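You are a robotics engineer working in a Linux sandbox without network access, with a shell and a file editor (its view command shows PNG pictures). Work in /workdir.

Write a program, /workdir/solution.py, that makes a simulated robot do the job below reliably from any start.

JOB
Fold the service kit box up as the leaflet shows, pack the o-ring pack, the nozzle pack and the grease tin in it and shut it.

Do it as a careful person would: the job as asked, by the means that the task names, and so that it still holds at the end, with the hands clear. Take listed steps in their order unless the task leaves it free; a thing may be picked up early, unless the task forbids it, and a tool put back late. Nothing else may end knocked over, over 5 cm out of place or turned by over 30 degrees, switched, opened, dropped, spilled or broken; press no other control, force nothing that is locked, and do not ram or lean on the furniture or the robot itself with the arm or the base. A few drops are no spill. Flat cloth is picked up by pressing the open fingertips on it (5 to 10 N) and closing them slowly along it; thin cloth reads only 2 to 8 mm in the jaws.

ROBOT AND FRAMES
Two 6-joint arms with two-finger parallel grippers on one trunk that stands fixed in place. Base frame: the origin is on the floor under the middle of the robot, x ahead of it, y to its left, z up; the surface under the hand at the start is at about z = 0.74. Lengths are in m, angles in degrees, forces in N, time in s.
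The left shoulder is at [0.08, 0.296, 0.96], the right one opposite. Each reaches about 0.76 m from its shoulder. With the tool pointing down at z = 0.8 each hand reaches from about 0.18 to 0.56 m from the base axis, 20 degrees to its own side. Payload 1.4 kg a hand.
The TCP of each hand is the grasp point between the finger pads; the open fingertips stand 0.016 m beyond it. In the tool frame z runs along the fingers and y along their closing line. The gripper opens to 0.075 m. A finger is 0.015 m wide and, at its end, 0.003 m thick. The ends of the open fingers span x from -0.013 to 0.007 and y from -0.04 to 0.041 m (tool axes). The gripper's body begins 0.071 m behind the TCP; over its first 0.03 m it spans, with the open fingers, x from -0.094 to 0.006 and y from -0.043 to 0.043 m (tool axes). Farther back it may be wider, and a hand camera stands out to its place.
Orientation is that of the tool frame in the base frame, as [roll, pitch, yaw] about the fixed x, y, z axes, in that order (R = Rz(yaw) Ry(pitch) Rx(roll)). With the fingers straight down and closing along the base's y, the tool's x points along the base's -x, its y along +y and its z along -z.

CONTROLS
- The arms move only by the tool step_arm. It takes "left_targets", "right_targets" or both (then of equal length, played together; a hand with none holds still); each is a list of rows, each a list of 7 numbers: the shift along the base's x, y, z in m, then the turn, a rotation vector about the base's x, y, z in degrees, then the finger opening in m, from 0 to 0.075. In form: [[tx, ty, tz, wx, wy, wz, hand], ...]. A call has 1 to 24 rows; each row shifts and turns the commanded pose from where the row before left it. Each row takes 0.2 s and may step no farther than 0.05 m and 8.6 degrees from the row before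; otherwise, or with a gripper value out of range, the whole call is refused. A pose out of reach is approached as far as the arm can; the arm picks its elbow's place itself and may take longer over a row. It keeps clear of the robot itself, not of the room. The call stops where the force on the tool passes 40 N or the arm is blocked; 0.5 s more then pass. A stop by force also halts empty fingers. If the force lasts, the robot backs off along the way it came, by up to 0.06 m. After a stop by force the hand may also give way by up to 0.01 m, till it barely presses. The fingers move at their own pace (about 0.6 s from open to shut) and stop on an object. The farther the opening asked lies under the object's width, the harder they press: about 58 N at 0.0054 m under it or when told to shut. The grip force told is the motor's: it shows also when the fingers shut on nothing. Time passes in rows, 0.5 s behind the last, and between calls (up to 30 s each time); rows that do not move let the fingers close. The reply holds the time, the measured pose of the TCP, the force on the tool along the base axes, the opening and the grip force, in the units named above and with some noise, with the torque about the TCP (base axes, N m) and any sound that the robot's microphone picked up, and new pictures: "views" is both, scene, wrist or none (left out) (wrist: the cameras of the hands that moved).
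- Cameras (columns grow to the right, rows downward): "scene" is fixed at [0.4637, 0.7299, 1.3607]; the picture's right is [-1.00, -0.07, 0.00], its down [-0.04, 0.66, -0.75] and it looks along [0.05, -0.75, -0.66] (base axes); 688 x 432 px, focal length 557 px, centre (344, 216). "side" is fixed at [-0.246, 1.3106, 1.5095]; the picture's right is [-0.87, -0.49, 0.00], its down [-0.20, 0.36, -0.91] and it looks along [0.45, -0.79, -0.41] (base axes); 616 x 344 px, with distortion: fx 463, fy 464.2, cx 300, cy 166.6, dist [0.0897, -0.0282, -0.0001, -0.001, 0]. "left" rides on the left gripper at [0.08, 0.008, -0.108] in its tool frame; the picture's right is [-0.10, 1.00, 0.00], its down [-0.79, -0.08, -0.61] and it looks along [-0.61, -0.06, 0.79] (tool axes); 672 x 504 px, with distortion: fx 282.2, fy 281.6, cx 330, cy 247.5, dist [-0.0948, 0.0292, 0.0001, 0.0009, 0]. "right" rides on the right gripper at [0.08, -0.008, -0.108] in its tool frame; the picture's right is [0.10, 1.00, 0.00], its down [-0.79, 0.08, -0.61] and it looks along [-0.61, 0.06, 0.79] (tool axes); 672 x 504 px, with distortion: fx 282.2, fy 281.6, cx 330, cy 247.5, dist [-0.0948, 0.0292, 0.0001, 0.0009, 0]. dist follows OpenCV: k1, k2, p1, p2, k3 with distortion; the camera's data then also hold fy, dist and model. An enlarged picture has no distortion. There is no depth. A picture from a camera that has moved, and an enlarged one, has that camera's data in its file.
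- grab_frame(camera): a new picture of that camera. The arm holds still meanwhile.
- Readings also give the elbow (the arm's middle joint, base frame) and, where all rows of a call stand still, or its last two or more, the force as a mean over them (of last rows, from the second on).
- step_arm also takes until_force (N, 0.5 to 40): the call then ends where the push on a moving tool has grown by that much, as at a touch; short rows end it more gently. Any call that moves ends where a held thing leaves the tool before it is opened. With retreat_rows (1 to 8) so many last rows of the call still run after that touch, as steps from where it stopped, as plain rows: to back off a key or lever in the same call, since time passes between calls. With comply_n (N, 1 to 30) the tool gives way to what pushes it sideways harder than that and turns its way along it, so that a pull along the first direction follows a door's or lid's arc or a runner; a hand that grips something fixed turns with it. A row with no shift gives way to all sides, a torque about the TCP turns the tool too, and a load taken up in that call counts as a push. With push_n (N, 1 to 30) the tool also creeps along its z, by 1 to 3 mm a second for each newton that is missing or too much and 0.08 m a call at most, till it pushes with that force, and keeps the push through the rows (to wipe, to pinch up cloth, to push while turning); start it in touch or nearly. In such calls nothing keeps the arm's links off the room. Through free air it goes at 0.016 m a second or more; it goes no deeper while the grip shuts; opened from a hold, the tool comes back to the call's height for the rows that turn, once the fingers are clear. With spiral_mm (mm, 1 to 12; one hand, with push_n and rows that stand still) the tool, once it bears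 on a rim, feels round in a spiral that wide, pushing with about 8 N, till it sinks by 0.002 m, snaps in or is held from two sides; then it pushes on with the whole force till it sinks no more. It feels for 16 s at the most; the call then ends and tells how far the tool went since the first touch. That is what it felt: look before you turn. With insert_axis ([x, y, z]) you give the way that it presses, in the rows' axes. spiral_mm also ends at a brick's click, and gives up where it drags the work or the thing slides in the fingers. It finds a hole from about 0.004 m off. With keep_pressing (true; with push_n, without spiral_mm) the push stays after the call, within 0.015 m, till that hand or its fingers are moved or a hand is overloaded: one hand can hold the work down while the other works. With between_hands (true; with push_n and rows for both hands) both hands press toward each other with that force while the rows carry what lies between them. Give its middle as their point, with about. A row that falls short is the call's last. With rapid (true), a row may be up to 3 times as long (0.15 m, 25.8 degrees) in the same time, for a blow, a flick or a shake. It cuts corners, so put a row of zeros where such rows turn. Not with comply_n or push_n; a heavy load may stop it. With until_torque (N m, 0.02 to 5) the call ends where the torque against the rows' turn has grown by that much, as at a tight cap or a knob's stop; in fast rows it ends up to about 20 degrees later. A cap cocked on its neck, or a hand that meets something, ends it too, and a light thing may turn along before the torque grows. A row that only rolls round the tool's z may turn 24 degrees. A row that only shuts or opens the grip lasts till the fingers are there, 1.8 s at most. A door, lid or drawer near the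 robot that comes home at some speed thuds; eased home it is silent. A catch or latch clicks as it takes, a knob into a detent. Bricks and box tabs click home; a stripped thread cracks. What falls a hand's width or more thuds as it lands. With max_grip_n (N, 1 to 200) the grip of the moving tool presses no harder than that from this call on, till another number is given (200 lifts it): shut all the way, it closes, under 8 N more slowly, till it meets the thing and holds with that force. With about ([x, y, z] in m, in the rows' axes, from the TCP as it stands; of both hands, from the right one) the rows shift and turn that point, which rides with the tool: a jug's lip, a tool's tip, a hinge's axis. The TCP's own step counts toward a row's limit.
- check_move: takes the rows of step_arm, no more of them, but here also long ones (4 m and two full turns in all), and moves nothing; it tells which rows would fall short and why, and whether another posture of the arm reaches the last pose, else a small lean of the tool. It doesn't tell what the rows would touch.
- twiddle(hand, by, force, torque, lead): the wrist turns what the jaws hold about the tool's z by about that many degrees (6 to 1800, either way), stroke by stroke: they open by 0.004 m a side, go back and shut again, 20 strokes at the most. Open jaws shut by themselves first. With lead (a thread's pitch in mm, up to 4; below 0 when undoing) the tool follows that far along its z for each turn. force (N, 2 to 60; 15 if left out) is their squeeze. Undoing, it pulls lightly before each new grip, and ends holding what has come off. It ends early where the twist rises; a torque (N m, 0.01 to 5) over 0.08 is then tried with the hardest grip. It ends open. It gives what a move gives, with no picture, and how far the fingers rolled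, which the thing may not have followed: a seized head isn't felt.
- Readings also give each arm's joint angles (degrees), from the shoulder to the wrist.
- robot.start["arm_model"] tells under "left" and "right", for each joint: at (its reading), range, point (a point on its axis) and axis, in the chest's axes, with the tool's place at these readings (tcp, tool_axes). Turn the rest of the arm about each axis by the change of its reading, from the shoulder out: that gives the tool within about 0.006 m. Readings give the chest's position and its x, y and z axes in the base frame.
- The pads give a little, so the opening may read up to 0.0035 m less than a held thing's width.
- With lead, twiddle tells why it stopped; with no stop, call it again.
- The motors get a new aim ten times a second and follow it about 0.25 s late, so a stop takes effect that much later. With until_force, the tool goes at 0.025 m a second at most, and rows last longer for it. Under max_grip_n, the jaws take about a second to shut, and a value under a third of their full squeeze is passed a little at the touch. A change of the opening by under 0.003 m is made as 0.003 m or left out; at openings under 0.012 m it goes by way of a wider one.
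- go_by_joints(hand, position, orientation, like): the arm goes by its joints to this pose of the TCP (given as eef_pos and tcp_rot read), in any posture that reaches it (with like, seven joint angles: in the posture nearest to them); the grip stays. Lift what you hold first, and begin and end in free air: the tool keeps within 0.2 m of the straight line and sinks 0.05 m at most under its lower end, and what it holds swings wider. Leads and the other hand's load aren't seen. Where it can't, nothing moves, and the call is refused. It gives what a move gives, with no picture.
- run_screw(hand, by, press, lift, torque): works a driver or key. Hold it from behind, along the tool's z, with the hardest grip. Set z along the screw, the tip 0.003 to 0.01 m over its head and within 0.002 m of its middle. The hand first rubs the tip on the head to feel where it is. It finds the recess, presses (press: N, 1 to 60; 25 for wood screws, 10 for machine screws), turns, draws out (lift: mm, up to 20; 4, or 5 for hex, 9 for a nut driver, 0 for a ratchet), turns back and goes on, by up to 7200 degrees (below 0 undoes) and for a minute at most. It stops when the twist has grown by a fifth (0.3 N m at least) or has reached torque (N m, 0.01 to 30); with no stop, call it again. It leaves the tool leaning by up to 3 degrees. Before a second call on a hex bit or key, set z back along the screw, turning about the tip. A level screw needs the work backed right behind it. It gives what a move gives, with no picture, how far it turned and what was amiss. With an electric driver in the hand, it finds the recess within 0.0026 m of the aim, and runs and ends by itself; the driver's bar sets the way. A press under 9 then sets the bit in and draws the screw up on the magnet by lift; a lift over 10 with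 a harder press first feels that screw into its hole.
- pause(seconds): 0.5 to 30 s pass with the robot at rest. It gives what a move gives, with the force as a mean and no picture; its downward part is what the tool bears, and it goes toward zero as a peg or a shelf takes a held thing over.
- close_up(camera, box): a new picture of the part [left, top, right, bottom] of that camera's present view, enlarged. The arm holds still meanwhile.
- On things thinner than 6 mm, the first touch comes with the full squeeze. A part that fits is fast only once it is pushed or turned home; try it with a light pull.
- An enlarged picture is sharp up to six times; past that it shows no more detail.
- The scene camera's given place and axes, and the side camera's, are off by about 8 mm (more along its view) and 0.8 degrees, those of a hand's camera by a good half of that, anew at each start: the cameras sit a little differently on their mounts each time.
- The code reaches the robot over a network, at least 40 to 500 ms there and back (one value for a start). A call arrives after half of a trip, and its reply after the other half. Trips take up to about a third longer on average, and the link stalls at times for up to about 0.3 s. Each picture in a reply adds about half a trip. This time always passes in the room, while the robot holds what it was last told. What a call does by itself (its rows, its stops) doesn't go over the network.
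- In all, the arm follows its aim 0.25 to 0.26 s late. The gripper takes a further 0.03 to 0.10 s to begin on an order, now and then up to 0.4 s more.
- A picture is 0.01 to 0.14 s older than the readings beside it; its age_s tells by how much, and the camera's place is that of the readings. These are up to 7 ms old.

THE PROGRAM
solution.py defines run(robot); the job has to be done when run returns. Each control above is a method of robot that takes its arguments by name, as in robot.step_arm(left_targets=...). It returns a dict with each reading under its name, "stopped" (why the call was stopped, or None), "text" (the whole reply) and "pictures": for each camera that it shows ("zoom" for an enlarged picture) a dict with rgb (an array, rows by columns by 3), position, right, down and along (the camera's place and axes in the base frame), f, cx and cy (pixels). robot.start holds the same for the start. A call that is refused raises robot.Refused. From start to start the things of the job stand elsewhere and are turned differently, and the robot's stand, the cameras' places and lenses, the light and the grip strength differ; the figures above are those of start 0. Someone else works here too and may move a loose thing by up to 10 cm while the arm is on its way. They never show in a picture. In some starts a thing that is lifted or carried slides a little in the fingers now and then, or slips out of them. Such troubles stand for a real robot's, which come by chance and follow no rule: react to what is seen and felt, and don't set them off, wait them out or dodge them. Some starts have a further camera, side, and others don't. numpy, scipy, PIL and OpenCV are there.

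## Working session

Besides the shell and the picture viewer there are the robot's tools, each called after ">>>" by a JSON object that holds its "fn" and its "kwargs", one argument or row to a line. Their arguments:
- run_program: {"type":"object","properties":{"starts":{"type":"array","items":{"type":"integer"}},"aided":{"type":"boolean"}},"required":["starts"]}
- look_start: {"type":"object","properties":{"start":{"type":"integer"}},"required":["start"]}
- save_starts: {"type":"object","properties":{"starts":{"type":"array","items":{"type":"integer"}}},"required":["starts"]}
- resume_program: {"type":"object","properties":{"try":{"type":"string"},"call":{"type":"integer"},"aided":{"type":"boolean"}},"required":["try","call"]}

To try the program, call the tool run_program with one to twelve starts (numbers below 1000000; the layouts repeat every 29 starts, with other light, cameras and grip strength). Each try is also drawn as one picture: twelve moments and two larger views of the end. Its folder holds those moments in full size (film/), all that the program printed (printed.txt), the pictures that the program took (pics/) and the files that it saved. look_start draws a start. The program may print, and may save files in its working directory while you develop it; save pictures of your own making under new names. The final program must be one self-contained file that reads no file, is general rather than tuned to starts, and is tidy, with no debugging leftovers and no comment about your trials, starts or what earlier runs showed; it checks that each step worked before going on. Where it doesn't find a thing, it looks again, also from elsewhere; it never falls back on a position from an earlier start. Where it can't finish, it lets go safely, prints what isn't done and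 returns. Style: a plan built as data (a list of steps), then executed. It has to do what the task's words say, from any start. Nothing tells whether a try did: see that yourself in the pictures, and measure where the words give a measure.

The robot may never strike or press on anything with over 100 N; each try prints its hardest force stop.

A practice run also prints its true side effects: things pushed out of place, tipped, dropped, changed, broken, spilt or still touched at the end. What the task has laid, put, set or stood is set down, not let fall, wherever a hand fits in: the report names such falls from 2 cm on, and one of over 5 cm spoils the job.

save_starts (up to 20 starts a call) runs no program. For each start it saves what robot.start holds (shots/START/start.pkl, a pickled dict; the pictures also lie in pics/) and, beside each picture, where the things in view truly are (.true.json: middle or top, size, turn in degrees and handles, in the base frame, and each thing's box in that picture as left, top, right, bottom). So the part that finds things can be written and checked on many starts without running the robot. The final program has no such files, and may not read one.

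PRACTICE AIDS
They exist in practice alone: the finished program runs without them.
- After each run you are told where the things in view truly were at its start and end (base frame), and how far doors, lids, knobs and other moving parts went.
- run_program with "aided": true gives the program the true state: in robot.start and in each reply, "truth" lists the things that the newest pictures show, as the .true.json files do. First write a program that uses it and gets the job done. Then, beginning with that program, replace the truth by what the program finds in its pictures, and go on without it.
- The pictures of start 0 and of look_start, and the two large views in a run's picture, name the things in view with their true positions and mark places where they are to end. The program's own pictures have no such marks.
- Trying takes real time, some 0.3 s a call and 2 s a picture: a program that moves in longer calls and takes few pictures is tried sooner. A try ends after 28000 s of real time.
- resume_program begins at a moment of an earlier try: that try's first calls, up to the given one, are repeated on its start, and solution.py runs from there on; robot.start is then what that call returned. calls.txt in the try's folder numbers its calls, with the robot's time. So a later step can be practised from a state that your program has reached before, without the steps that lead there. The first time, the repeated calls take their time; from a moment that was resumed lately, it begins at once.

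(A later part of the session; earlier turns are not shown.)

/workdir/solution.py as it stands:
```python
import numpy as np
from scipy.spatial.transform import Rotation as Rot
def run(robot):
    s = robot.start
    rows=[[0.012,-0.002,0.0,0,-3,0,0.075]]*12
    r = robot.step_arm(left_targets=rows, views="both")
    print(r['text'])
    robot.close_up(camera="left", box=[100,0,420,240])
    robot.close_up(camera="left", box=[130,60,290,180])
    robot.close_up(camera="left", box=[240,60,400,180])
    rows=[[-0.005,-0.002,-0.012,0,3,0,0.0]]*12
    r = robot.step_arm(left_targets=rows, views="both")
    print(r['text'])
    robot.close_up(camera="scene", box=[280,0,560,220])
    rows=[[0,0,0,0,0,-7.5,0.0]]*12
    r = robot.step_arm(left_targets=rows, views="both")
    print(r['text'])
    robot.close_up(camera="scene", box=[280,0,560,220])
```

>>> {"fn": "run_program", "kwargs": {
  "starts": [0]
}}

```text
start 0: the program ran to its end; ended at 10 s after 8 calls; force stops 0; side effects: none; picture: runs/004_start0/film.png
truly, at the start (base frame, m): service kit box middle [0.447, 0.113, 0.741], turned -86.0 degrees; o-ring pack middle [0.536, 0.325, 0.749], turned 83.0 degrees; service kit box inside top [0.449, 0.113, 0.743], turned -86.0 degrees; nozzle pack middle [0.589, -0.139, 0.749], turned 167.0 degrees; grease tin middle [0.381, -0.104, 0.749], turned 69.0 degrees; adjusting knob middle [0.505, -0.47, 0.853], turned -90.0 degrees; service kit box left front ear middle [0.345, 0.215, 0.741], turned to -0.0 degrees (shut 90.0, open 0.0); service kit box left side middle [0.439, 0.222, 0.741], turned to 0.0 degrees (shut 90.0, open 0.0); service kit box wall top middle [0.33, 0.104, 0.741], turned to -0.0 degrees (shut 90.0, open 0.0); service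 kit box inner wall middle [0.305, 0.102, 0.741], turned to 0.0 degrees (shut 90.0, open 0.0); service kit box front wall middle [0.356, 0.106, 0.741], turned to -0.0 degrees (shut 90.0, open 0.0); scrap dish middle [0.385, -0.62, 0.752], turned -90.0 degrees; service kit box left back ear middle [0.53, 0.229, 0.741], turned to 0.0 degrees (shut 90.0, open 0.0); service kit box right front ear middle [0.362, -0.003, 0.741], turned to -0.0 degrees (shut 90.0, open 0.0); service kit box back wall middle [0.539, 0.12, 0.741], turned to -0.0 degrees (shut 90.0, open 0.0); new piston middle [0.545, -0.605, 0.79], turned -90.0 degrees
truly, at the end (base frame, m): service kit box middle [0.447, 0.113, 0.741], turned -86.0 degrees; o-ring pack middle [0.536, 0.325, 0.749], turned 83.0 degrees; service kit box inside top [0.449, 0.113, 0.743], turned -86.0 degrees; nozzle pack middle [0.589, -0.139, 0.749], turned 167.0 degrees; grease tin middle [0.381, -0.104, 0.749], turned 69.0 degrees; service kit box left side middle [0.439, 0.222, 0.741], turned to 0.0 degrees (shut 90.0, open 0.0); service kit box left front ear middle [0.345, 0.215, 0.741], turned to -0.0 degrees (shut 90.0, open 0.0); service kit box front wall middle [0.356, 0.106, 0.741], turned to -0.0 degrees (shut 90.0, open 0.0); service kit box wall top middle [0.33, 0.104, 0.741], turned to -0.0 degrees (shut 90.0, open 0.0); service kit box left back ear middle [0.53, 0.229, 0.741], turned to 0.0 degrees (shut 90.0, open 0.0); service kit box inner wall middle [0.305, 0.102, 0.741], turned to 0.0 degrees (shut 90.0, open 0.0); service kit box back wall middle [0.539, 0.12, 0.741], turned to -0.0 degrees (shut 90.0, open 0.0); service kit box right side middle [0.456, 0.004, 0.741], turned to 0.0 degrees (shut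 90.0, open 0.0); service kit box right front ear middle [0.362, -0.003, 0.741], turned to -0.0 degrees (shut 90.0, open 0.0); service kit box left lid wing middle [0.62, 0.226, 0.741], turned to 0.0 degrees (shut 90.0, open 0.0); adjusting knob middle [0.505, -0.47, 0.853], turned -90.0 degrees
truly, parts that move: service kit box left front ear turns from 90 (shut) to 0 (open) degrees: -0 at the start, -0 to -0 on the way, -0 at the end; service kit box left side turns from 90 (shut) to 0 (open) degrees: 0 at the start, 0 to 0 on the way, 0 at the end; service kit box wall top turns from 90 (shut) to 0 (open) degrees: -0 at the start, -0 to -0 on the way, -0 at the end; service kit box inner wall turns from 90 (shut) to 0 (open) degrees: 0 at the start, 0 to 0 on the way, 0 at the end; service kit box front wall turns from 90 (shut) to 0 (open) degrees: -0 at the start, -0 to -0 on the way, -0 at the end; service kit box left back ear turns from 90 (shut) to 0 (open) degrees: 0 at the start, 0 to 0 on the way, 0 at the end; service kit box right front ear turns from 90 (shut) to 0 (open) degrees: -0 at the start, -0 to -0 on the way, -0 at the end; service kit box back wall turns from 90 (shut) to 0 (open) degrees: -0 at the start, -0 to -0 on the way, -0 at the end
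time_s: 3.0
left_eef_pos: [0.4577, 0.2159, 1.0038]
left_tcp_rot: [-179.3, 35.2, -179.7]
left_contact_force: [3.3, 0.7, 3.1]
left_ft_torque: [-0.08, 0.15, -0.03]
left_opening: 0.075
left_grip_force: 0.0
left_joint angles: [13.7, 7.3, 0.0, 95.5, 42.7, 97.3, 11.5]
left_elbow: [0.1121, 0.2872, 1.2219]
right_eef_pos: [0.2849, -0.4288, 0.9737]
right_tcp_rot: [179.5, -0.5, 179.2]
right_contact_force: [1.5, -0.5, 0.1]
right_ft_torque: [0.01, -0.01, -0.04]
right_opening: 0.075
right_grip_force: 0.1
right_joint angles: [-25.8, 6.4, 0.0, 99.4, 75.0, 89.8, -25.0]
right_elbow: [0.1039, -0.3209, 1.222]
left joints allow a turn about the tool's z of: [130.0, -110.0]
chest position: [-0.0001, -0.0, 0.9601]
chest axes: [[1.0, 0.0, 0.0], [0.0, 1.0, 0.0], [0.0, 0.0, 1.0]]
time_s: 6.4
left_eef_pos: [0.4058, 0.1981, 0.8628]
left_tcp_rot: [179.1, 2.4, 179.5]
left_contact_force: [-7.0, 2.5, -1.2]
left_ft_torque: [0.03, -0.12, -0.06]
left_opening: 0.0
left_grip_force: 44.7
left_joint angles: [15.3, 30.9, 0.0, 91.8, 55.3, 91.5, 14.8]
left_elbow: [0.2098, 0.2589, 1.1859]
right_eef_pos: [0.2849, -0.4288, 0.9737]
right_tcp_rot: [179.5, -0.5, 179.2]
right_contact_force: [0.1, 0.4, -0.3]
right_ft_torque: [-0.02, 0.01, 0.02]
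right_opening: 0.075
right_grip_force: 0.0
right_joint angles: [-25.8, 6.4, 0.0, 99.4, 75.0, 89.8, -25.0]
right_elbow: [0.1039, -0.3209, 1.222]
left joints allow a turn about the tool's z of: [140.0, -100.0]
chest position: [-0.0001, -0.0, 0.9601]
chest axes: [[1.0, 0.0, 0.0], [0.0, 1.0, 0.0], [0.0, 0.0, 1.0]]
time_s: 9.7
left_eef_pos: [0.4, 0.1977, 0.8541]
left_tcp_rot: [-178.6, -0.9, 92.6]
left_contact_force: [6.7, -2.8, -1.5]
left_ft_torque: [0.15, 0.1, 0.04]
left_opening: 0.0
left_grip_force: 44.7
left_joint angles: [23.2, 28.7, 0.0, 97.9, 55.1, 90.2, -64.1]
left_elbow: [0.1949, 0.2419, 1.1921]
right_eef_pos: [0.2849, -0.4288, 0.9737]
right_tcp_rot: [179.5, -0.5, 179.2]
right_contact_force: [-0.2, -0.1, 0.2]
right_ft_torque: [-0.02, 0.04, 0.01]
right_opening: 0.075
right_grip_force: 0.0
right_joint angles: [-25.8, 6.4, 0.0, 99.4, 75.0, 89.8, -25.0]
right_elbow: [0.1039, -0.3209, 1.222]
left joints allow a turn about the tool's z of: [50.0, -190.0]
chest position: [-0.0001, -0.0, 0.9601]
chest axes: [[1.0, 0.0, 0.0], [0.0, 1.0, 0.0], [0.0, 0.0, 1.0]]
```

```bash
cd /workdir; cat > tmp/mont.py <<'EOF'
import sys, numpy as np
from PIL import Image, ImageDraw
# usage: mont.py out cols scale files...
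out,cols,scale=sys.argv[1],int(sys.argv[2]),float(sys.argv[3])
ims=[]
for f in sys.argv[4:]:
    rot=f.endswith('@'); f=f.rstrip('@')
    im=Image.open(f).convert('RGB')
    if rot: im=im.rotate(180)
    im=im.resize((int(im.width*scale),int(im.height*scale)),Image.LANCZOS)
    ImageDraw.Draw(im).text((3,3),f.split('/')[-1][:-4],fill=(0,255,255))
    ims.append(im)
w=max(i.width for i in ims);h=max(i.height for i in ims)
rows=(len(ims)+cols-1)//cols
W=Image.new('RGB',(w*cols,h*rows))
for k,i in enumerate(ims): W.paste(i,((k%cols)*w,(k//cols)*h))
W.save(out)
EOF
d=$(ls -d runs/* | tail -1)/pics; ls $d | grep png; python3 tmp/mont.py tmp/a.png 2 1 $d/001_left.png@ $d/002_zoom.png@ $d/004_zoom.png@ $d/003_zoom.png@;  python3 tmp/mont.py tmp/b.png 2 1 $d/005_scene.png $d/006_zoom.png $d/007_scene.png $d/008_zoom.png
```

```text
000_left.png
000_right.png
000_scene.png
000_side.png
001_left.png
001_scene.png
002_zoom.png
003_zoom.png
004_zoom.png
005_left.png
005_scene.png
006_zoom.png
007_left.png
007_scene.png
008_zoom.png
```

View /workdir/tmp/a.png

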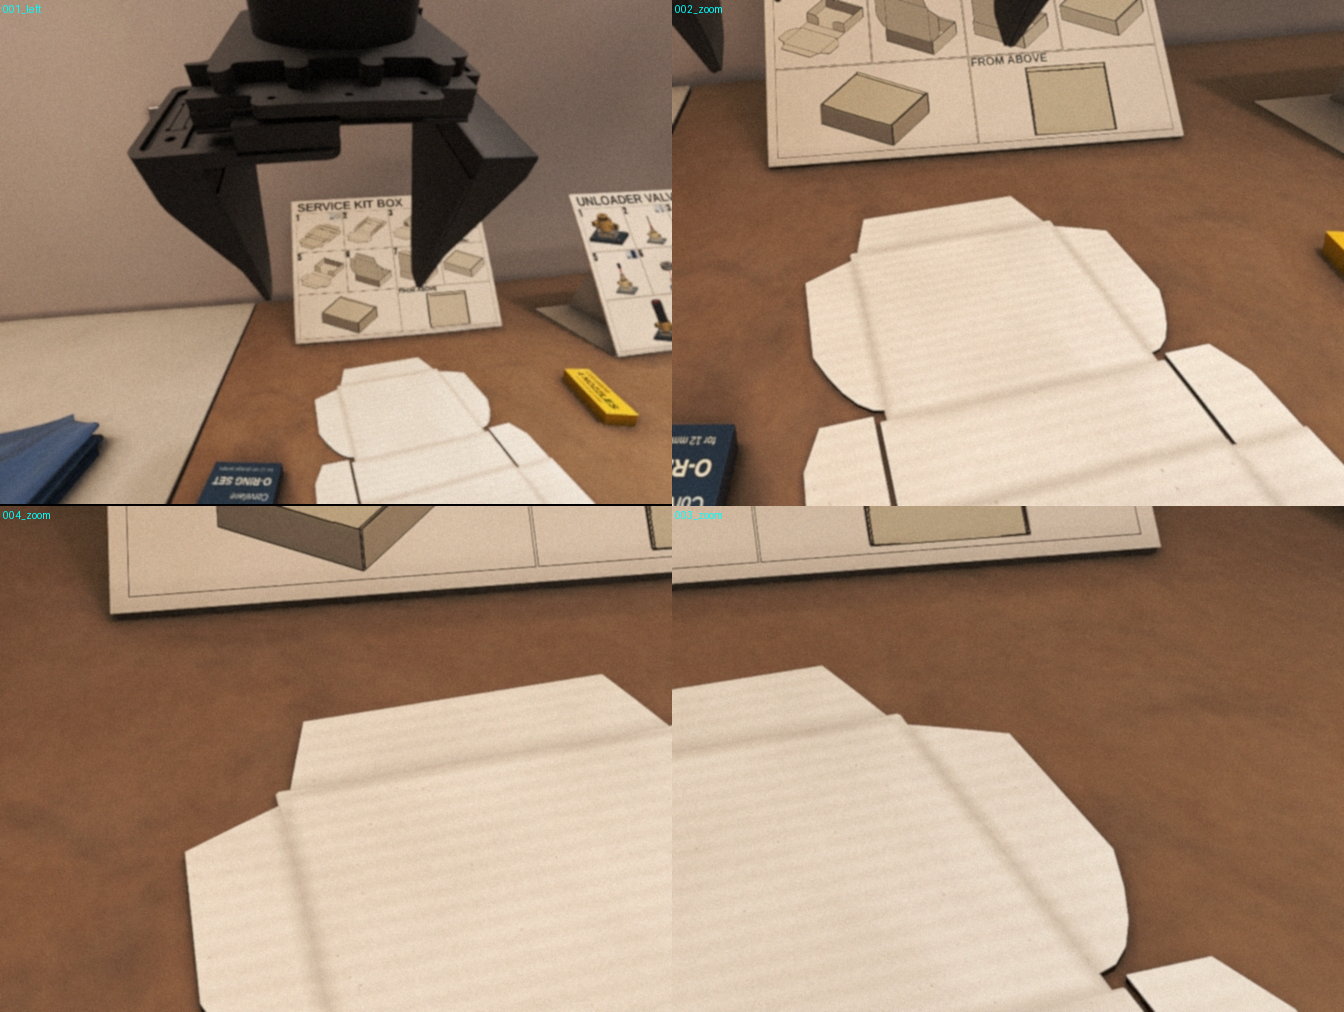

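View /workdir/tmp/b.png

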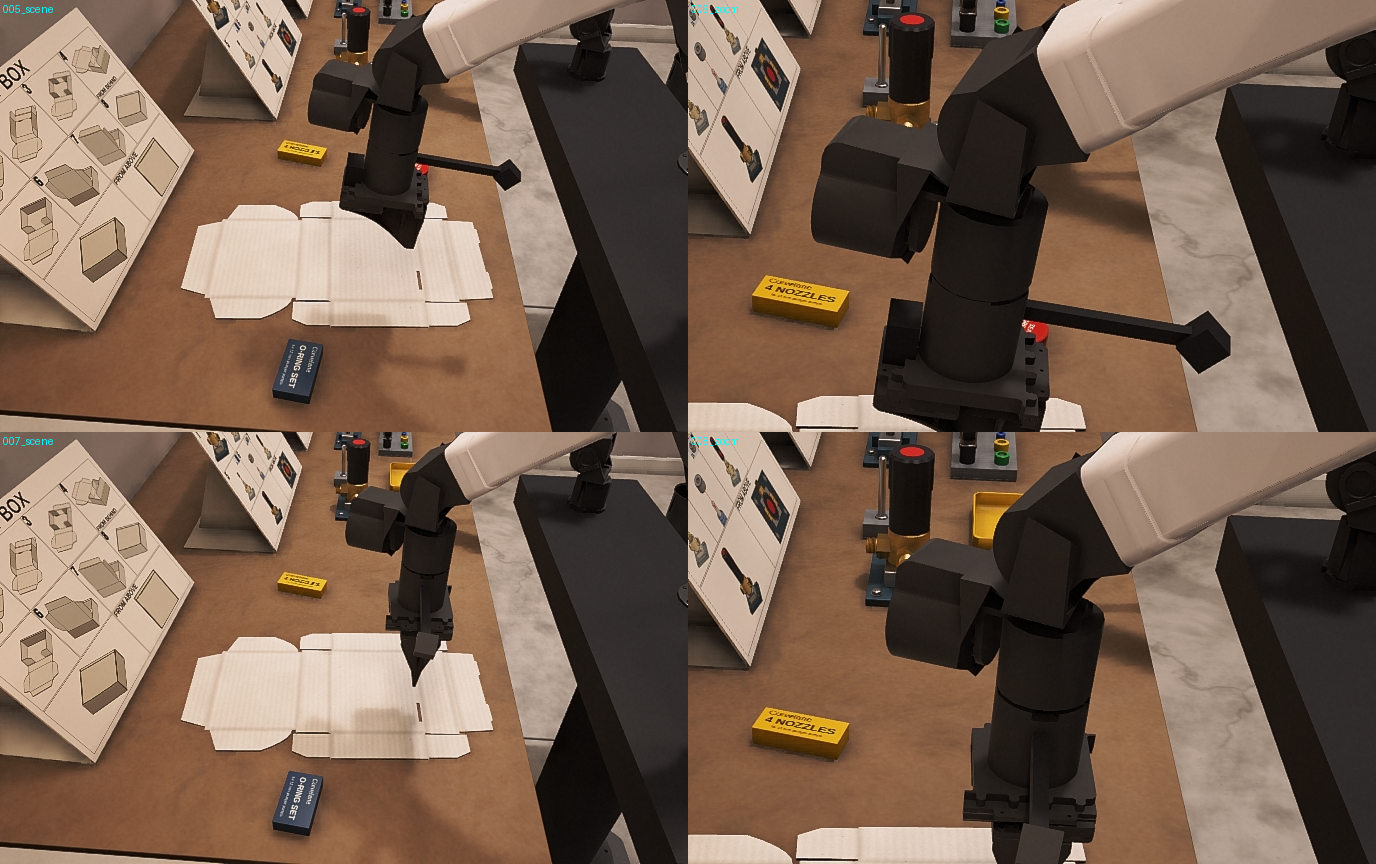

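```bash
cd /workdir; pip list 2>/dev/null | head -40; cat runs/002_start0/pics/004_zoom.json; echo; cat > tmp/rect.py <<'EOF'
import json, numpy as np, cv2
from PIL import Image
def load(p):
    c=json.load(open(p+'.json')); c['rgb']=np.array(Image.open(p+'.png').convert('RGB')); return c
def proj(c,P):
    d=P-np.array(c['position']); z=d@np.array(c['along'])
    return np.stack([c['cx']+c['f']*(d@np.array(c['right']))/z, c['cy']+c['f']*(d@np.array(c['down']))/z],-1)
a=np.radians(4.4); R=np.array([[np.cos(a),-np.sin(a),0],[np.sin(a),np.cos(a),0],[0,0,1]]); c0=np.array([.447,.113,.743])
S=3
X,Y=np.meshgrid(np.arange(-190,300,1/S),np.arange(150,-150,-1/S))
P=np.stack([X,Y,0*X],-1)/1000@R.T+c0
out=np.zeros(X.shape+(3,),np.uint8)
for n in ('004','005'):
    c=load(f'runs/002_start0/pics/{n}_zoom'); uv=proj(c,P).astype(np.float32)
    im=cv2.remap(c['rgb'],uv[...,0]-.5,uv[...,1]-.5,cv2.INTER_CUBIC)
    m=(uv[...,0]>2)&(uv[...,0]<c['rgb'].shape[1]-2)&(uv[...,1]>2)&(uv[...,1]<c['rgb'].shape[0]-2)
    out[m]=im[m]
Image.fromarray(out).save('tmp/rect.png')
EOF
python3 tmp/rect.py
```

```text
{"position": [0.4637, 0.7299, 1.3607], "right": [-0.9977, -0.068, 0.0], "down": [-0.0447, 0.6569, -0.7527], "along": [0.0511, -0.7509, -0.6584], "f": 1604.3, "cx": 585.9, "cy": 74.9, "age_s": 0.016}
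```

View /workdir/tmp/rect.png

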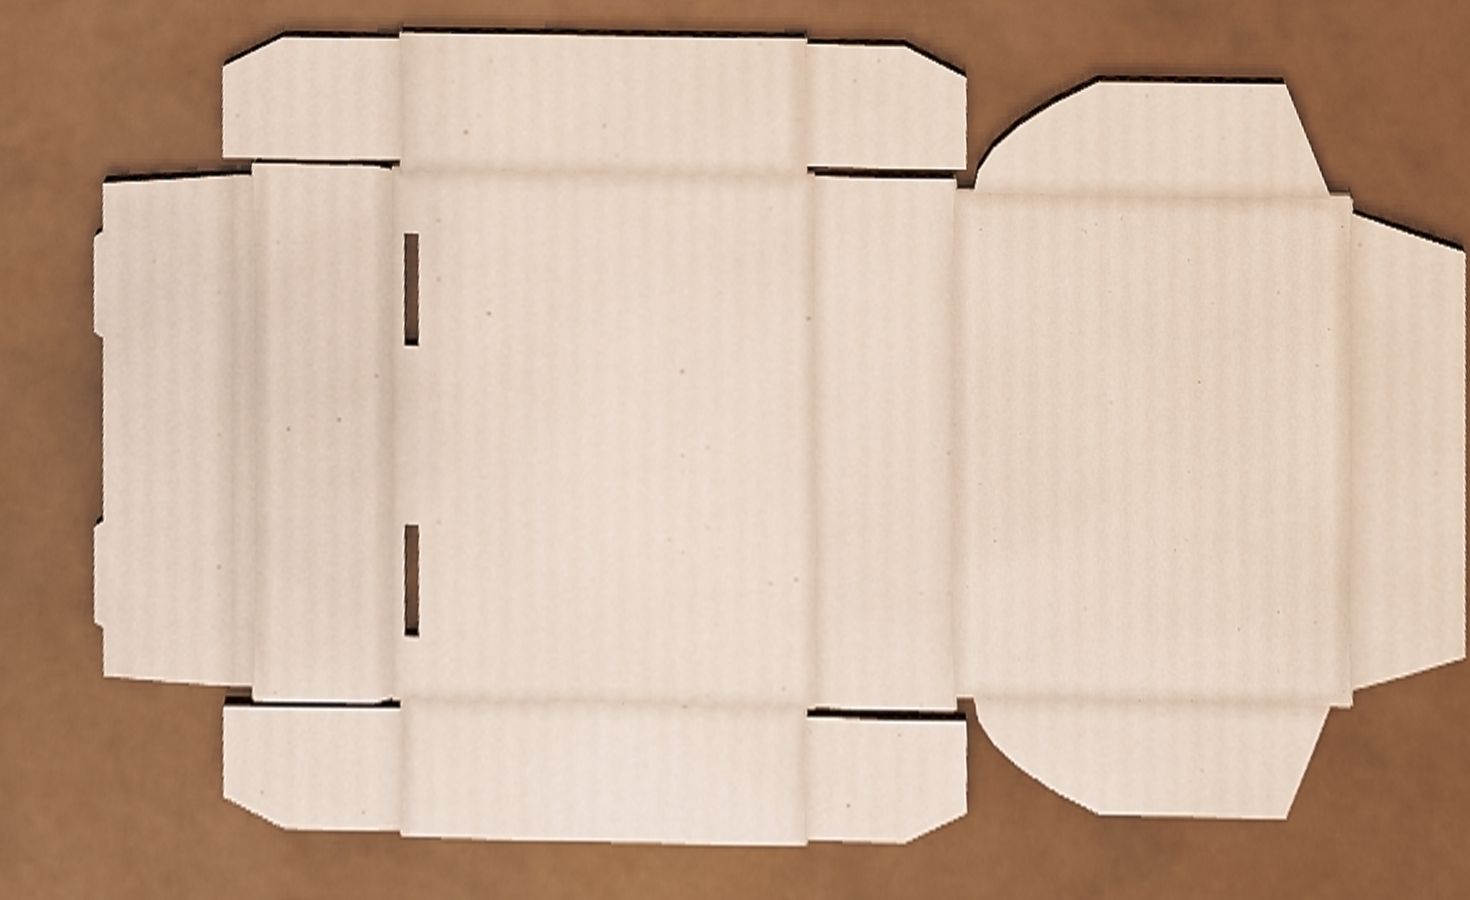

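```bash
mkdir -p /workdir/src /workdir/exp; cd /workdir; cat > src/kin.py <<'EOF'
import numpy as np
import cv2
from scipy.spatial.transform import Rotation

HANDS = ("left", "right")


def rotvec(v):
    return cv2.Rodrigues(np.asarray(v, float))[0]


def logrot(R):
    return Rotation.from_matrix(R).as_rotvec()


def rx(deg):
    return rotvec([np.radians(deg), 0, 0])


def ry(deg):
    return rotvec([0, np.radians(deg), 0])


def rz(deg):
    return rotvec([0, 0, np.radians(deg)])


def pose(R=None, p=(0, 0, 0)):
    T = np.eye(4)
    if R is not None:
        T[:3, :3] = R
    T[:3, 3] = p
    return T


def inv(T):
    return pose(T[:3, :3].T, -T[:3, :3].T @ T[:3, 3])


def apply(T, p):
    return np.asarray(p, float) @ T[:3, :3].T + T[:3, 3]


def turn_about(point, axis, rad):
    R = rotvec(np.asarray(axis, float) * rad)
    return pose(R, point - R @ point)


def unit(v):
    v = np.asarray(v, float)
    return v / np.linalg.norm(v)


def difference(A, B):
    """Shift and rotation vector that lead from pose A to pose B."""
    return np.r_[B[:3, 3] - A[:3, 3], logrot(B[:3, :3] @ A[:3, :3].T)]


def shifted(T, d):
    return pose(rotvec(d[3:]) @ T[:3, :3], T[:3, 3] + d[:3])


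class Chain:
    """Kinematics of one arm, from the model that the robot reports."""

    REAL = [0, 1, 3, 4, 5, 6]

    def __init__(self, start, hand):
        m = start["arm_model"][hand]
        chest = pose(np.array(start["chest axes"]).T, start["chest position"])
        self.q0 = np.radians(np.array(m["at"])[self.REAL])
        self.limits = np.radians(np.array(m["range"])[self.REAL])
        self.points = apply(chest, np.array(m["point"])[self.REAL])
        self.axes = np.array([unit(chest[:3, :3] @ m["axis"][i]) for i in self.REAL])
        tool = Rotation.from_matrix(np.array(m["tool_axes"]).T).as_matrix()
        self.tool = chest @ pose(tool, m["tcp"])

    def frames(self, q):
        T, points, axes = np.eye(4), [], []
        for point, axis, dq in zip(self.points, self.axes, q - self.q0):
            points.append(apply(T, point))
            axes.append(T[:3, :3] @ axis)
            T = T @ turn_about(point, axis, dq)
        return T @ self.tool, np.array(points), np.array(axes)

    def fk(self, q):
        return self.frames(q)[0]

    def jacobian(self, q):
        T, points, axes = self.frames(q)
        return T, np.vstack([np.cross(axes, T[:3, 3] - points).T, axes.T])

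    def ik(self, goal, q):
        """Joint angles for a pose, and the error that is left (m, with 0.2 m a radian)."""
        weight = np.array([1, 1, 1, .2, .2, .2])
        q = np.array(q, float)
        for _ in range(60):
            T, J = self.jacobian(q)
            e = difference(T, goal) * weight
            if np.linalg.norm(e) < 1e-5:
                break
            J = J * weight[:, None]
            dq = np.linalg.solve(J.T @ J + 1e-5 * np.eye(6), J.T @ e)
            dq *= min(1, .3 / max(np.abs(dq).max(), 1e-9))
            q = np.clip(q + dq, self.limits[:, 0], self.limits[:, 1])
        return q, float(np.linalg.norm(e))
EOF
cat > exp/e1.py <<'EOF'
import pickle
DOWN=np.diag([-1.,1,-1])
def rd(r,h): return pose(Rotation.from_euler('xyz',r[h+'_tcp_rot'],degrees=True).as_matrix(), r[h+'_eef_pos'])
def run(robot):
    s=robot.start; log=[]
    cmd={h:rd(s,h) for h in HANDS}
    ch={h:Chain(s,h) for h in HANDS}
    box=[t for t in s['truth'] if t['name']=='service kit box'][0]
    c=np.array(box['centre'])
    def go(h,T,op,views=None):
        d=difference(cmd[h],T)
        n=int(max(np.linalg.norm(d[:3])/.02,np.degrees(np.linalg.norm(d[3:]))/5,1))+1
        rows=[list(d[:3]/n)+list(np.degrees(d[3:])/n)+[op]]*n+[[0,0,0,0,0,0,op]]*2
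        while rows:
            kw={h+'_targets':rows[:24]}; rows=rows[24:]
            if views and not rows: kw['views']=views
            r=robot.step_arm(**kw)
        cmd[h]=T
        log.append(dict(h=h,cmd=T,r=r)); 
        if r['stopped']: print('stopped',r['stopped'])
    rng=np.random.default_rng(0)
    home={h:pose(DOWN,[.28,.36*sg,.98]) for h,sg in zip(HANDS,(1,-1))}
    for h in HANDS: go(h,home[h],.075)
    for h,sg in zip(HANDS,(1,-1)):
        q=ch[h].q0; k=0
        while k<22:
            yaw=rng.uniform(-100,100)-sg*30
            R=rotvec(np.radians([rng.uniform(-20,20),rng.uniform(-25,25),0]))@rz(yaw)@DOWN
            z=rng.uniform(.82,.93)
            cam=np.array([.08,0,-.108]); view=R@np.array([-.35,0,.93])
            aim=c+np.r_[rng.uniform(-.04,.04,2),0]
            cz=z+(R@cam)[2]
            p=aim-view*(cz-.74)/-view[2]-R@cam
            T=pose(R,p)
            qq,e=ch[h].ik(T,q)
            if e>1e-4 or (qq<ch[h].limits[:,0]+.15).any() or (qq>ch[h].limits[:,1]-.15).any() or p[0]>.56 or p[0]<.25 or abs(qq[5]-q[5])>2.2: continue
            q=qq;k+=1
            go(h,T,[.075,.075,.04,0][k%4],'wrist')
        go(h,home[h],.075)
    pickle.dump((s,log),open('log.pkl','wb'))
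EOF
cat src/kin.py exp/e1.py > solution.py
```

```text
(no output)
```

>>> {"fn": "run_program", "kwargs": {
  "starts": [2,0],
  "aided": true
}}

```text
start 2: the program ran to its end; ended at 185 s after 55 calls; force stops 0; side effects: none; picture: runs/005_start2/film.png
truly, at the start (base frame, m): service kit box middle [0.372, -0.001, 0.741], turned -94.0 degrees; o-ring pack middle [0.488, 0.232, 0.749], turned -163.0 degrees; service kit box inside top [0.374, -0.001, 0.743], turned -94.0 degrees; nozzle pack middle [0.469, -0.18, 0.749], turned 25.0 degrees; grease tin middle [0.334, -0.26, 0.749], turned -130.0 degrees; service kit box right front ear middle [0.27, -0.103, 0.741], turned to -0.0 degrees (shut 90.0, open 0.0); service kit box left front ear middle [0.286, 0.115, 0.741], turned to -0.0 degrees (shut 90.0, open 0.0); service kit box right side middle [0.364, -0.11, 0.741], turned to 0.0 degrees (shut 90.0, open 0.0); service kit box left side middle [0.38, 0.108, 0.741], turned to 0.0 degrees (shut 90.0, open 0.0); service kit box front wall middle [0.281, 0.006, 0.741], turned to -0.0 degrees (shut 90.0, open 0.0); service kit box wall top middle [0.255, 0.008, 0.741], turned to -0.0 degrees (shut 90.0, open 0.0); service kit box inner wall middle [0.23, 0.01, 0.741], turned to 0.0 degrees (shut 90.0, open 0.0); service kit box left back ear middle [0.471, 0.101, 0.741], turned to 0.0 degrees (shut 90.0, open 0.0); service kit box right back ear middle [0.455, -0.116, 0.741], turned to 0.0 degrees (shut 90.0, open 0.0); service kit box back wall middle [0.464, -0.008, 0.741], turned to -0.0 degrees (shut 90.0, open 0.0); service kit box left lid wing middle [0.56, 0.084, 0.741], turned to 0.0 degrees (shut 90.0, open 0.0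)
truly, at the end (base frame, m): service kit box middle [0.372, -0.001, 0.741], turned -94.0 degrees; o-ring pack middle [0.488, 0.232, 0.749], turned -163.0 degrees; service kit box inside top [0.374, -0.001, 0.743], turned -94.0 degrees; nozzle pack middle [0.469, -0.18, 0.749], turned 25.0 degrees; grease tin middle [0.334, -0.26, 0.749], turned -130.0 degrees; adjusting knob middle [0.405, -0.57, 0.853], turned -90.0 degrees; folded work t-shirt middle [0.378, 0.553, 0.769], turned -89.0 degrees; folded work t-shirt middle [0.385, 0.556, 0.749], turned -91.0 degrees; service kit box left front ear middle [0.286, 0.115, 0.741], turned to -0.0 degrees (shut 90.0, open 0.0); service kit box left side middle [0.38, 0.108, 0.741], turned to 0.0 degrees (shut 90.0, open 0.0); service kit box right front ear middle [0.27, -0.103, 0.741], turned to -0.0 degrees (shut 90.0, open 0.0); service kit box right side middle [0.364, -0.11, 0.741], turned to 0.0 degrees (shut 90.0, open 0.0); service kit box left back ear middle [0.471, 0.101, 0.741], turned to 0.0 degrees (shut 90.0, open 0.0); service kit box right back ear middle [0.455, -0.116, 0.741], turned to 0.0 degrees (shut 90.0, open 0.0); scrap dish middle [0.285, -0.72, 0.752], turned -90.0 degrees; service kit box wall top middle [0.255, 0.008, 0.741], turned to -0.0 degrees (shut 90.0, open 0.0)
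truly, parts that move: service kit box right front ear turns from 90 (shut) to 0 (open) degrees: -0 at the start, -0 to -0 on the way, -0 at the end; service kit box left front ear turns from 90 (shut) to 0 (open) degrees: -0 at the start, -0 to -0 on the way, -0 at the end; service kit box right side turns from 90 (shut) to 0 (open) degrees: 0 at the start, 0 to 0 on the way, 0 at the end; service kit box left side turns from 90 (shut) to 0 (open) degrees: 0 at the start, 0 to 0 on the way, 0 at the end; service kit box front wall turns from 90 (shut) to 0 (open) degrees: -0 at the start, -0 to -0 on the way, -0 at the end; service kit box wall top turns from 90 (shut) to 0 (open) degrees: -0 at the start, -0 to -0 on the way, -0 at the end; service kit box inner wall turns from 90 (shut) to 0 (open) degrees: 0 at the start, 0 to 0 on the way, 0 at the end; service kit box left back ear turns from 90 (shut) to 0 (open) degrees: 0 at the start, 0 to 0 on the way, 0 at the end

start 0: the program ran to its end; ended at 179 s after 57 calls; force stops 0; side effects: none; picture: runs/005_start0/film.png
truly, at the start (base frame, m): service kit box middle [0.447, 0.113, 0.741], turned -86.0 degrees; o-ring pack middle [0.536, 0.325, 0.749], turned 83.0 degrees; service kit box inside top [0.449, 0.113, 0.743], turned -86.0 degrees; nozzle pack middle [0.589, -0.139, 0.749], turned 167.0 degrees; grease tin middle [0.381, -0.104, 0.749], turned 69.0 degrees; adjusting knob middle [0.505, -0.47, 0.853], turned -90.0 degrees; service kit box left front ear middle [0.345, 0.215, 0.741], turned to -0.0 degrees (shut 90.0, open 0.0); service kit box left side middle [0.439, 0.222, 0.741], turned to 0.0 degrees (shut 90.0, open 0.0); service kit box wall top middle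 [0.33, 0.104, 0.741], turned to -0.0 degrees (shut 90.0, open 0.0); service kit box inner wall middle [0.305, 0.102, 0.741], turned to 0.0 degrees (shut 90.0, open 0.0); service kit box front wall middle [0.356, 0.106, 0.741], turned to -0.0 degrees (shut 90.0, open 0.0); scrap dish middle [0.385, -0.62, 0.752], turned -90.0 degrees; service kit box left back ear middle [0.53, 0.229, 0.741], turned to 0.0 degrees (shut 90.0, open 0.0); service kit box right front ear middle [0.362, -0.003, 0.741], turned to -0.0 degrees (shut 90.0, open 0.0); service kit box back wall middle [0.539, 0.12, 0.741], turned to -0.0 degrees (shut 90.0, open 0.0); new piston middle [0.545, -0.605, 0.79], turned -90.0 degrees
truly, at the end (base frame, m): service kit box middle [0.447, 0.113, 0.741], turned -86.0 degrees; o-ring pack middle [0.536, 0.325, 0.749], turned 83.0 degrees; service kit box inside top [0.449, 0.113, 0.743], turned -86.0 degrees; nozzle pack middle [0.589, -0.139, 0.749], turned 167.0 degrees; grease tin middle [0.381, -0.104, 0.749], turned 69.0 degrees; adjusting knob middle [0.505, -0.47, 0.853], turned -90.0 degrees; service kit box left front ear middle [0.345, 0.215, 0.741], turned to -0.0 degrees (shut 90.0, open 0.0); service kit box left side middle [0.439, 0.222, 0.741], turned to 0.0 degrees (shut 90.0, open 0.0); service kit box inner wall middle [0.305, 0.102, 0.741], turned to 0.0 degrees (shut 90.0, open 0.0); service kit box wall top middle [0.33, 0.104, 0.741], turned to -0.0 degrees (shut 90.0, open 0.0); service kit box front wall middle [0.356, 0.106, 0.741], turned to -0.0 degrees (shut 90.0, open 0.0); scrap dish middle [0.385, -0.62, 0.752], turned -90.0 degrees; service kit box left back ear middle [0.53, 0.229, 0.741], turned to 0.0 degrees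 (shut 90.0, open 0.0); folded work t-shirt middle [0.478, 0.653, 0.769], turned -89.0 degrees; new piston middle [0.545, -0.605, 0.79], turned -90.0 degrees; service kit box back wall middle [0.539, 0.12, 0.741], turned to -0.0 degrees (shut 90.0, open 0.0)
truly, parts that move: service kit box left front ear turns from 90 (shut) to 0 (open) degrees: -0 at the start, -0 to -0 on the way, -0 at the end; service kit box left side turns from 90 (shut) to 0 (open) degrees: 0 at the start, 0 to 0 on the way, 0 at the end; service kit box wall top turns from 90 (shut) to 0 (open) degrees: -0 at the start, -0 to -0 on the way, -0 at the end; service kit box inner wall turns from 90 (shut) to 0 (open) degrees: 0 at the start, 0 to 0 on the way, 0 at the end; service kit box front wall turns from 90 (shut) to 0 (open) degrees: -0 at the start, -0 to -0 on the way, -0 at the end; service kit box left back ear turns from 90 (shut) to 0 (open) degrees: 0 at the start, 0 to 0 on the way, 0 at the end; service kit box right front ear turns from 90 (shut) to 0 (open) degrees: -0 at the start, -0 to -0 on the way, -0 at the end; service kit box back wall turns from 90 (shut) to 0 (open) degrees: -0 at the start, -0 to -0 on the way, -0 at the end
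```

```bash
cd /workdir; ls runs runs/005*
```

```text
runs:
002_start0
003_start0
004_start0
005_start0
005_start2

runs/005_start0:
calls.txt
film
film.png
log.pkl
pics
printed.txt
solution.py

runs/005_start2:
calls.txt
film
film.png
log.pkl
pics
printed.txt
solution.py
```

```bash
cd /workdir; cat > tmp/an1.py <<'EOF'
import sys,pickle; sys.path.insert(0,'src')
from kin import *
np.set_printoptions(precision=2,suppress=True,linewidth=200)
def rd(r,h): return pose(Rotation.from_euler('xyz',r[h+'_tcp_rot'],degrees=True).as_matrix(), r[h+'_eef_pos'])
for run in ('005_start2','005_start0'):
    s,log=pickle.load(open(f'runs/{run}/log.pkl','rb'))
    for h in HANDS:
        ch=Chain(s,h); prev=ch.q0; E=[];D=[];Q=[];TAU=[]
        for L in log:
            if L['h']!=h: continue
            r=L['r']; qm=np.radians(np.array(r[h+'_joint angles'])[Chain.REAL])
            T,J=ch.jacobian(qm)
            e=difference(T,rd(r,h))
            qc,_=ch.ik(L['cmd'],qm)
            tau=J.T@np.r_[r[h+'_contact_force'],r[h+'_ft_torque']]
            E.append(np.degrees(qm-qc)); D.append(np.degrees(qc-prev)); Q.append(qm); TAU.append(tau)
            if run=='005_start2' and h=='left': print(e[:3]*1000, D[-1].round(), E[-1], tau)
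            prev=qc
        E,D,TAU=map(np.array,(E,D,TAU))
        for j in range(6):
            m=np.abs(D[:,j])>3
            A=np.c_[np.sign(D[m,j]),np.ones(m.sum())]
            x=np.linalg.lstsq(A,E[m,j],rcond=None)[0]
            k=np.polyfit(np.radians(E[:,j]),TAU[:,j],1)
            print(run,h,j,x,np.std(E[m,j]-A@x).round(2),'kp',k)
EOF
python3 tmp/an1.py; d=runs/005_start2/pics; python3 tmp/mont.py tmp/a.png 4 0.6 $(ls $d/0*_left.png | sed -n 2,7p) $(ls $d/0*_right.png | sed -n 2,7p)
```

```text
[ 0.01 -0.15 -0.13] [-49. -24.  23.   2.  -1. -48.] [ 0.09  1.01 -0.1  -1.1   1.    0.81] [ 0.08 -0.03 -1.32 -1.26  0.01  0.07]
[ 0.28 -0.35  0.26] [ 52.  24.   9. -57.   7.  48.] [-0.21 -0.93  1.08  1.04 -1.1  -0.81] [-0.36  0.55  2.21  1.56  0.1  -0.29]
[0.04 0.04 0.09] [-15.  27. -45.  45. -29.  30.] [ 0.48 -1.54  0.88 -0.88  1.28 -0.85] [ 1.2   0.7   2.55  2.06  0.01 -0.47]
[ 0.07  0.49 -0.24] [ 30. -22.  34. -33.  39. -83.] [-0.04  2.18 -1.37  1.41 -1.17  1.18] [ 0.21 -0.27 -2.28 -1.71 -0.27 -0.01]
[ 0.41 -0.33  0.22] [ -2. -12.  -2.  16.  -5.  77.] [ 0.81  1.85 -1.15 -0.7   1.32 -0.64] [ 0.19 -0.57 -2.31 -1.78  0.02  0.2 ]
[-0.03 -0.28 -0.12] [ -9.   3.  -8.  12. -13. -26.] [ 0.92 -0.72  1.2  -1.18  1.42  1.41] [ 0.4   0.98  2.05  1.16 -0.02 -0.01]
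[ 0.14 -0.59  0.  ] [  0.   3.  -2.  -4.  -7. -51.] [ 0.65 -1.21  0.89  0.92  1.32  1.3 ] [0.2  0.93 2.65 1.94 0.02 0.18]
[-0.   -0.21  0.33] [  7. -19.  31. -23.  16.  18.] [ 0.13  1.65 -1.04  0.95 -1.13 -0.78] [-0.23 -0.32 -2.11 -1.5   0.09 -0.17]
[ 0.25 -0.22  0.25] [  3.  57. -72.  48.   8. -35.] [-0.13 -1.15  0.21 -0.44 -1.41  1.14] [-1.38  1.65  3.12  2.57 -0.08  0.36]
[ 0.21 -0.37  0.37] [ -0. -20.  19.  -3.   4. 120.] [ 0.04  2.84 -2.17  1.64 -1.01 -0.67] [-0.08 -0.55 -2.7  -2.48  0.03  0.33]
[ 0.18 -0.59  0.35] [-12. -26.  51. -53. -16.   3.] [ 0.85  2.11 -1.48  1.6   1.46 -0.64] [ 0.41  0.06 -1.84 -1.34 -0.03  0.17]
[-0.38 -0.3  -0.02] [  2.  19. -37.  32.   5. -13.] [ 0.06 -1.18  0.6  -0.78 -1.1   1.43] [-0.04  1.04  3.24  2.44 -0.05 -0.37]
[-0.25 -0.13 -0.05] [ -6.  10. -20.  15. -15.  25.] [ 0.71 -0.76 -0.64  0.24  1.36 -0.63] [ 0.9   1.21  2.91  2.37  0.06 -0.52]
[-0.15 -0.07  0.15] [ 29.  -9.  12.   4.  33. -80.] [-0.08  2.51 -1.76  1.21 -1.14  0.78] [ 0.38 -0.66 -2.49 -1.98  0.05  0.15]
[-0.16 -0.18  0.21] [ -6. -26.  42. -38. -12. -89.] [ 0.73  1.51 -0.84  0.75  1.17  1.27] [ 1.05 -0.08 -1.48 -1.06 -0.37 -0.1 ]
[-0.48 -0.34  0.28] [ 4.  3. -8.  6.  2. 38.] [-0.11 -0.97  0.7  -0.99 -1.06 -1.05] [-0.49  0.49  2.01  1.37  0.04  0.07]
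[-0.21  0.01  0.14] [-33.  36. -50.  33. -29.  68.] [ 0.64 -1.84  1.16 -1.03  1.33 -0.43] [ 0.8   1.64  3.2   2.36  0.21 -0.38]
[0.53 0.05 0.33] [ 23. -28.  37. -21.  26. -93.] [-0.2   1.84 -1.19  1.14 -1.47  0.97] [ 0.51 -0.56 -2.33 -1.62 -0.15 -0.22]
[-0.17  0.16 -0.21] [ -7.  38. -49.  17. -18.  48.] [ 0.6  -2.04  1.72 -1.56  1.36 -0.98] [0.19 1.18 2.78 2.61 0.06 0.01]
[-0.28 -0.16  0.3 ] [  7. -25.  28.  -1.  27.  84.] [-0.14  2.35 -1.28 -0.4  -0.87 -0.9 ] [ 0.21 -0.6  -2.24 -1.93 -0.1   0.28]
[-0.39 -0.01 -0.08] [-18.  -0.  19. -33. -33. -52.] [ 0.6  -1.9  -0.42  0.61  1.41  1.08] [ 0.31 -0.94 -0.5   0.13 -0.13  0.13]
[ 0.23 -0.48  0.4 ] [ 18. -14.  -1.  21.  27. -14.] [ 0.21  1.44  0.13 -1.04 -1.04  1.15] [ 0.08  0.47 -0.75 -1.11 -0.2   0.16]
[-0.21  0.2  -0.12] [  1.  -5.  13. -10.   3.  95.] [-0.1   2.22 -1.9   1.93 -1.02 -0.8 ] [ 0.08 -0.43 -1.91 -1.34 -0.06  0.14]
[ 0.26 -0.02 -0.14] [ -69.  -15.   -2.   28.  -21. -116.] [ 0.89 -1.49  1.6  -1.2   0.7   1.41] [ 0.05  0.58  2.    1.02 -0.12  0.16]
005_start2 left 0 [-0.35  0.3 ] 0.2 kp [38.15 -0.01]
005_start2 left 1 [-1.51  0.18] 0.85 kp [-18.74   0.37]
005_start2 left 2 [-0.88 -0.16] 0.78 kp [96.94  0.55]
005_start2 left 3 [-0.95  0.25] 0.6 kp [-48.28   0.18]
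005_start2 left 4 [-1.21  0.08] 0.18 kp [ 0.89 -0.04]
005_start2 left 5 [-0.97  0.19] 0.19 kp [ 2.17 -0.01]
005_start2 right 0 [-0.64  5.52] 6.85 kp [-0.46  0.1 ]
005_start2 right 1 [-0.96 -5.47] 11.49 kp [0.14 0.26]
005_start2 right 2 [0.18 6.58] 16.12 kp [-1.36  0.03]
005_start2 right 3 [ 0.29 -5.86] 13.2 kp [1.24 0.01]
005_start2 right 4 [0.65 7.08] 10.17 kp [-0.1  -0.05]
005_start2 right 5 [ -3.4  -30.56] 33.9 kp [0.08 0.07]
005_start0 left 0 [-0.53  0.16] 0.24 kp [22.08  0.09]
005_start0 left 1 [-1.51  0.34] 0.46 kp [-23.6    0.49]
005_start0 left 2 [-0.71 -0.31] 0.76 kp [92.44  0.59]
005_start0 left 3 [-1.    0.04] 0.73 kp [-33.96   0.12]
005_start0 left 4 [-1.04  0.12] 0.21 kp [ 2.58 -0.07]
005_start0 left 5 [-0.9  0. ] 0.28 kp [2.08 0.06]
005_start0 right 0 [-0.33 -0.09] 0.22 kp [27.59  0.03]
005_start0 right 1 [-1.43  0.16] 0.69 kp [-28.57   0.27]
005_start0 right 2 [-0.4  -0.93] 1.38 kp [64.87  0.66]
005_start0 right 3 [-0.58  1.06] 0.71 kp [-90.04   1.27]
005_start0 right 4 [-0.97 -0.16] 0.5 kp [0.03 0.01]
005_start0 right 5 [-0.99 -0.  ] 0.24 kp [3.13 0.07]
```

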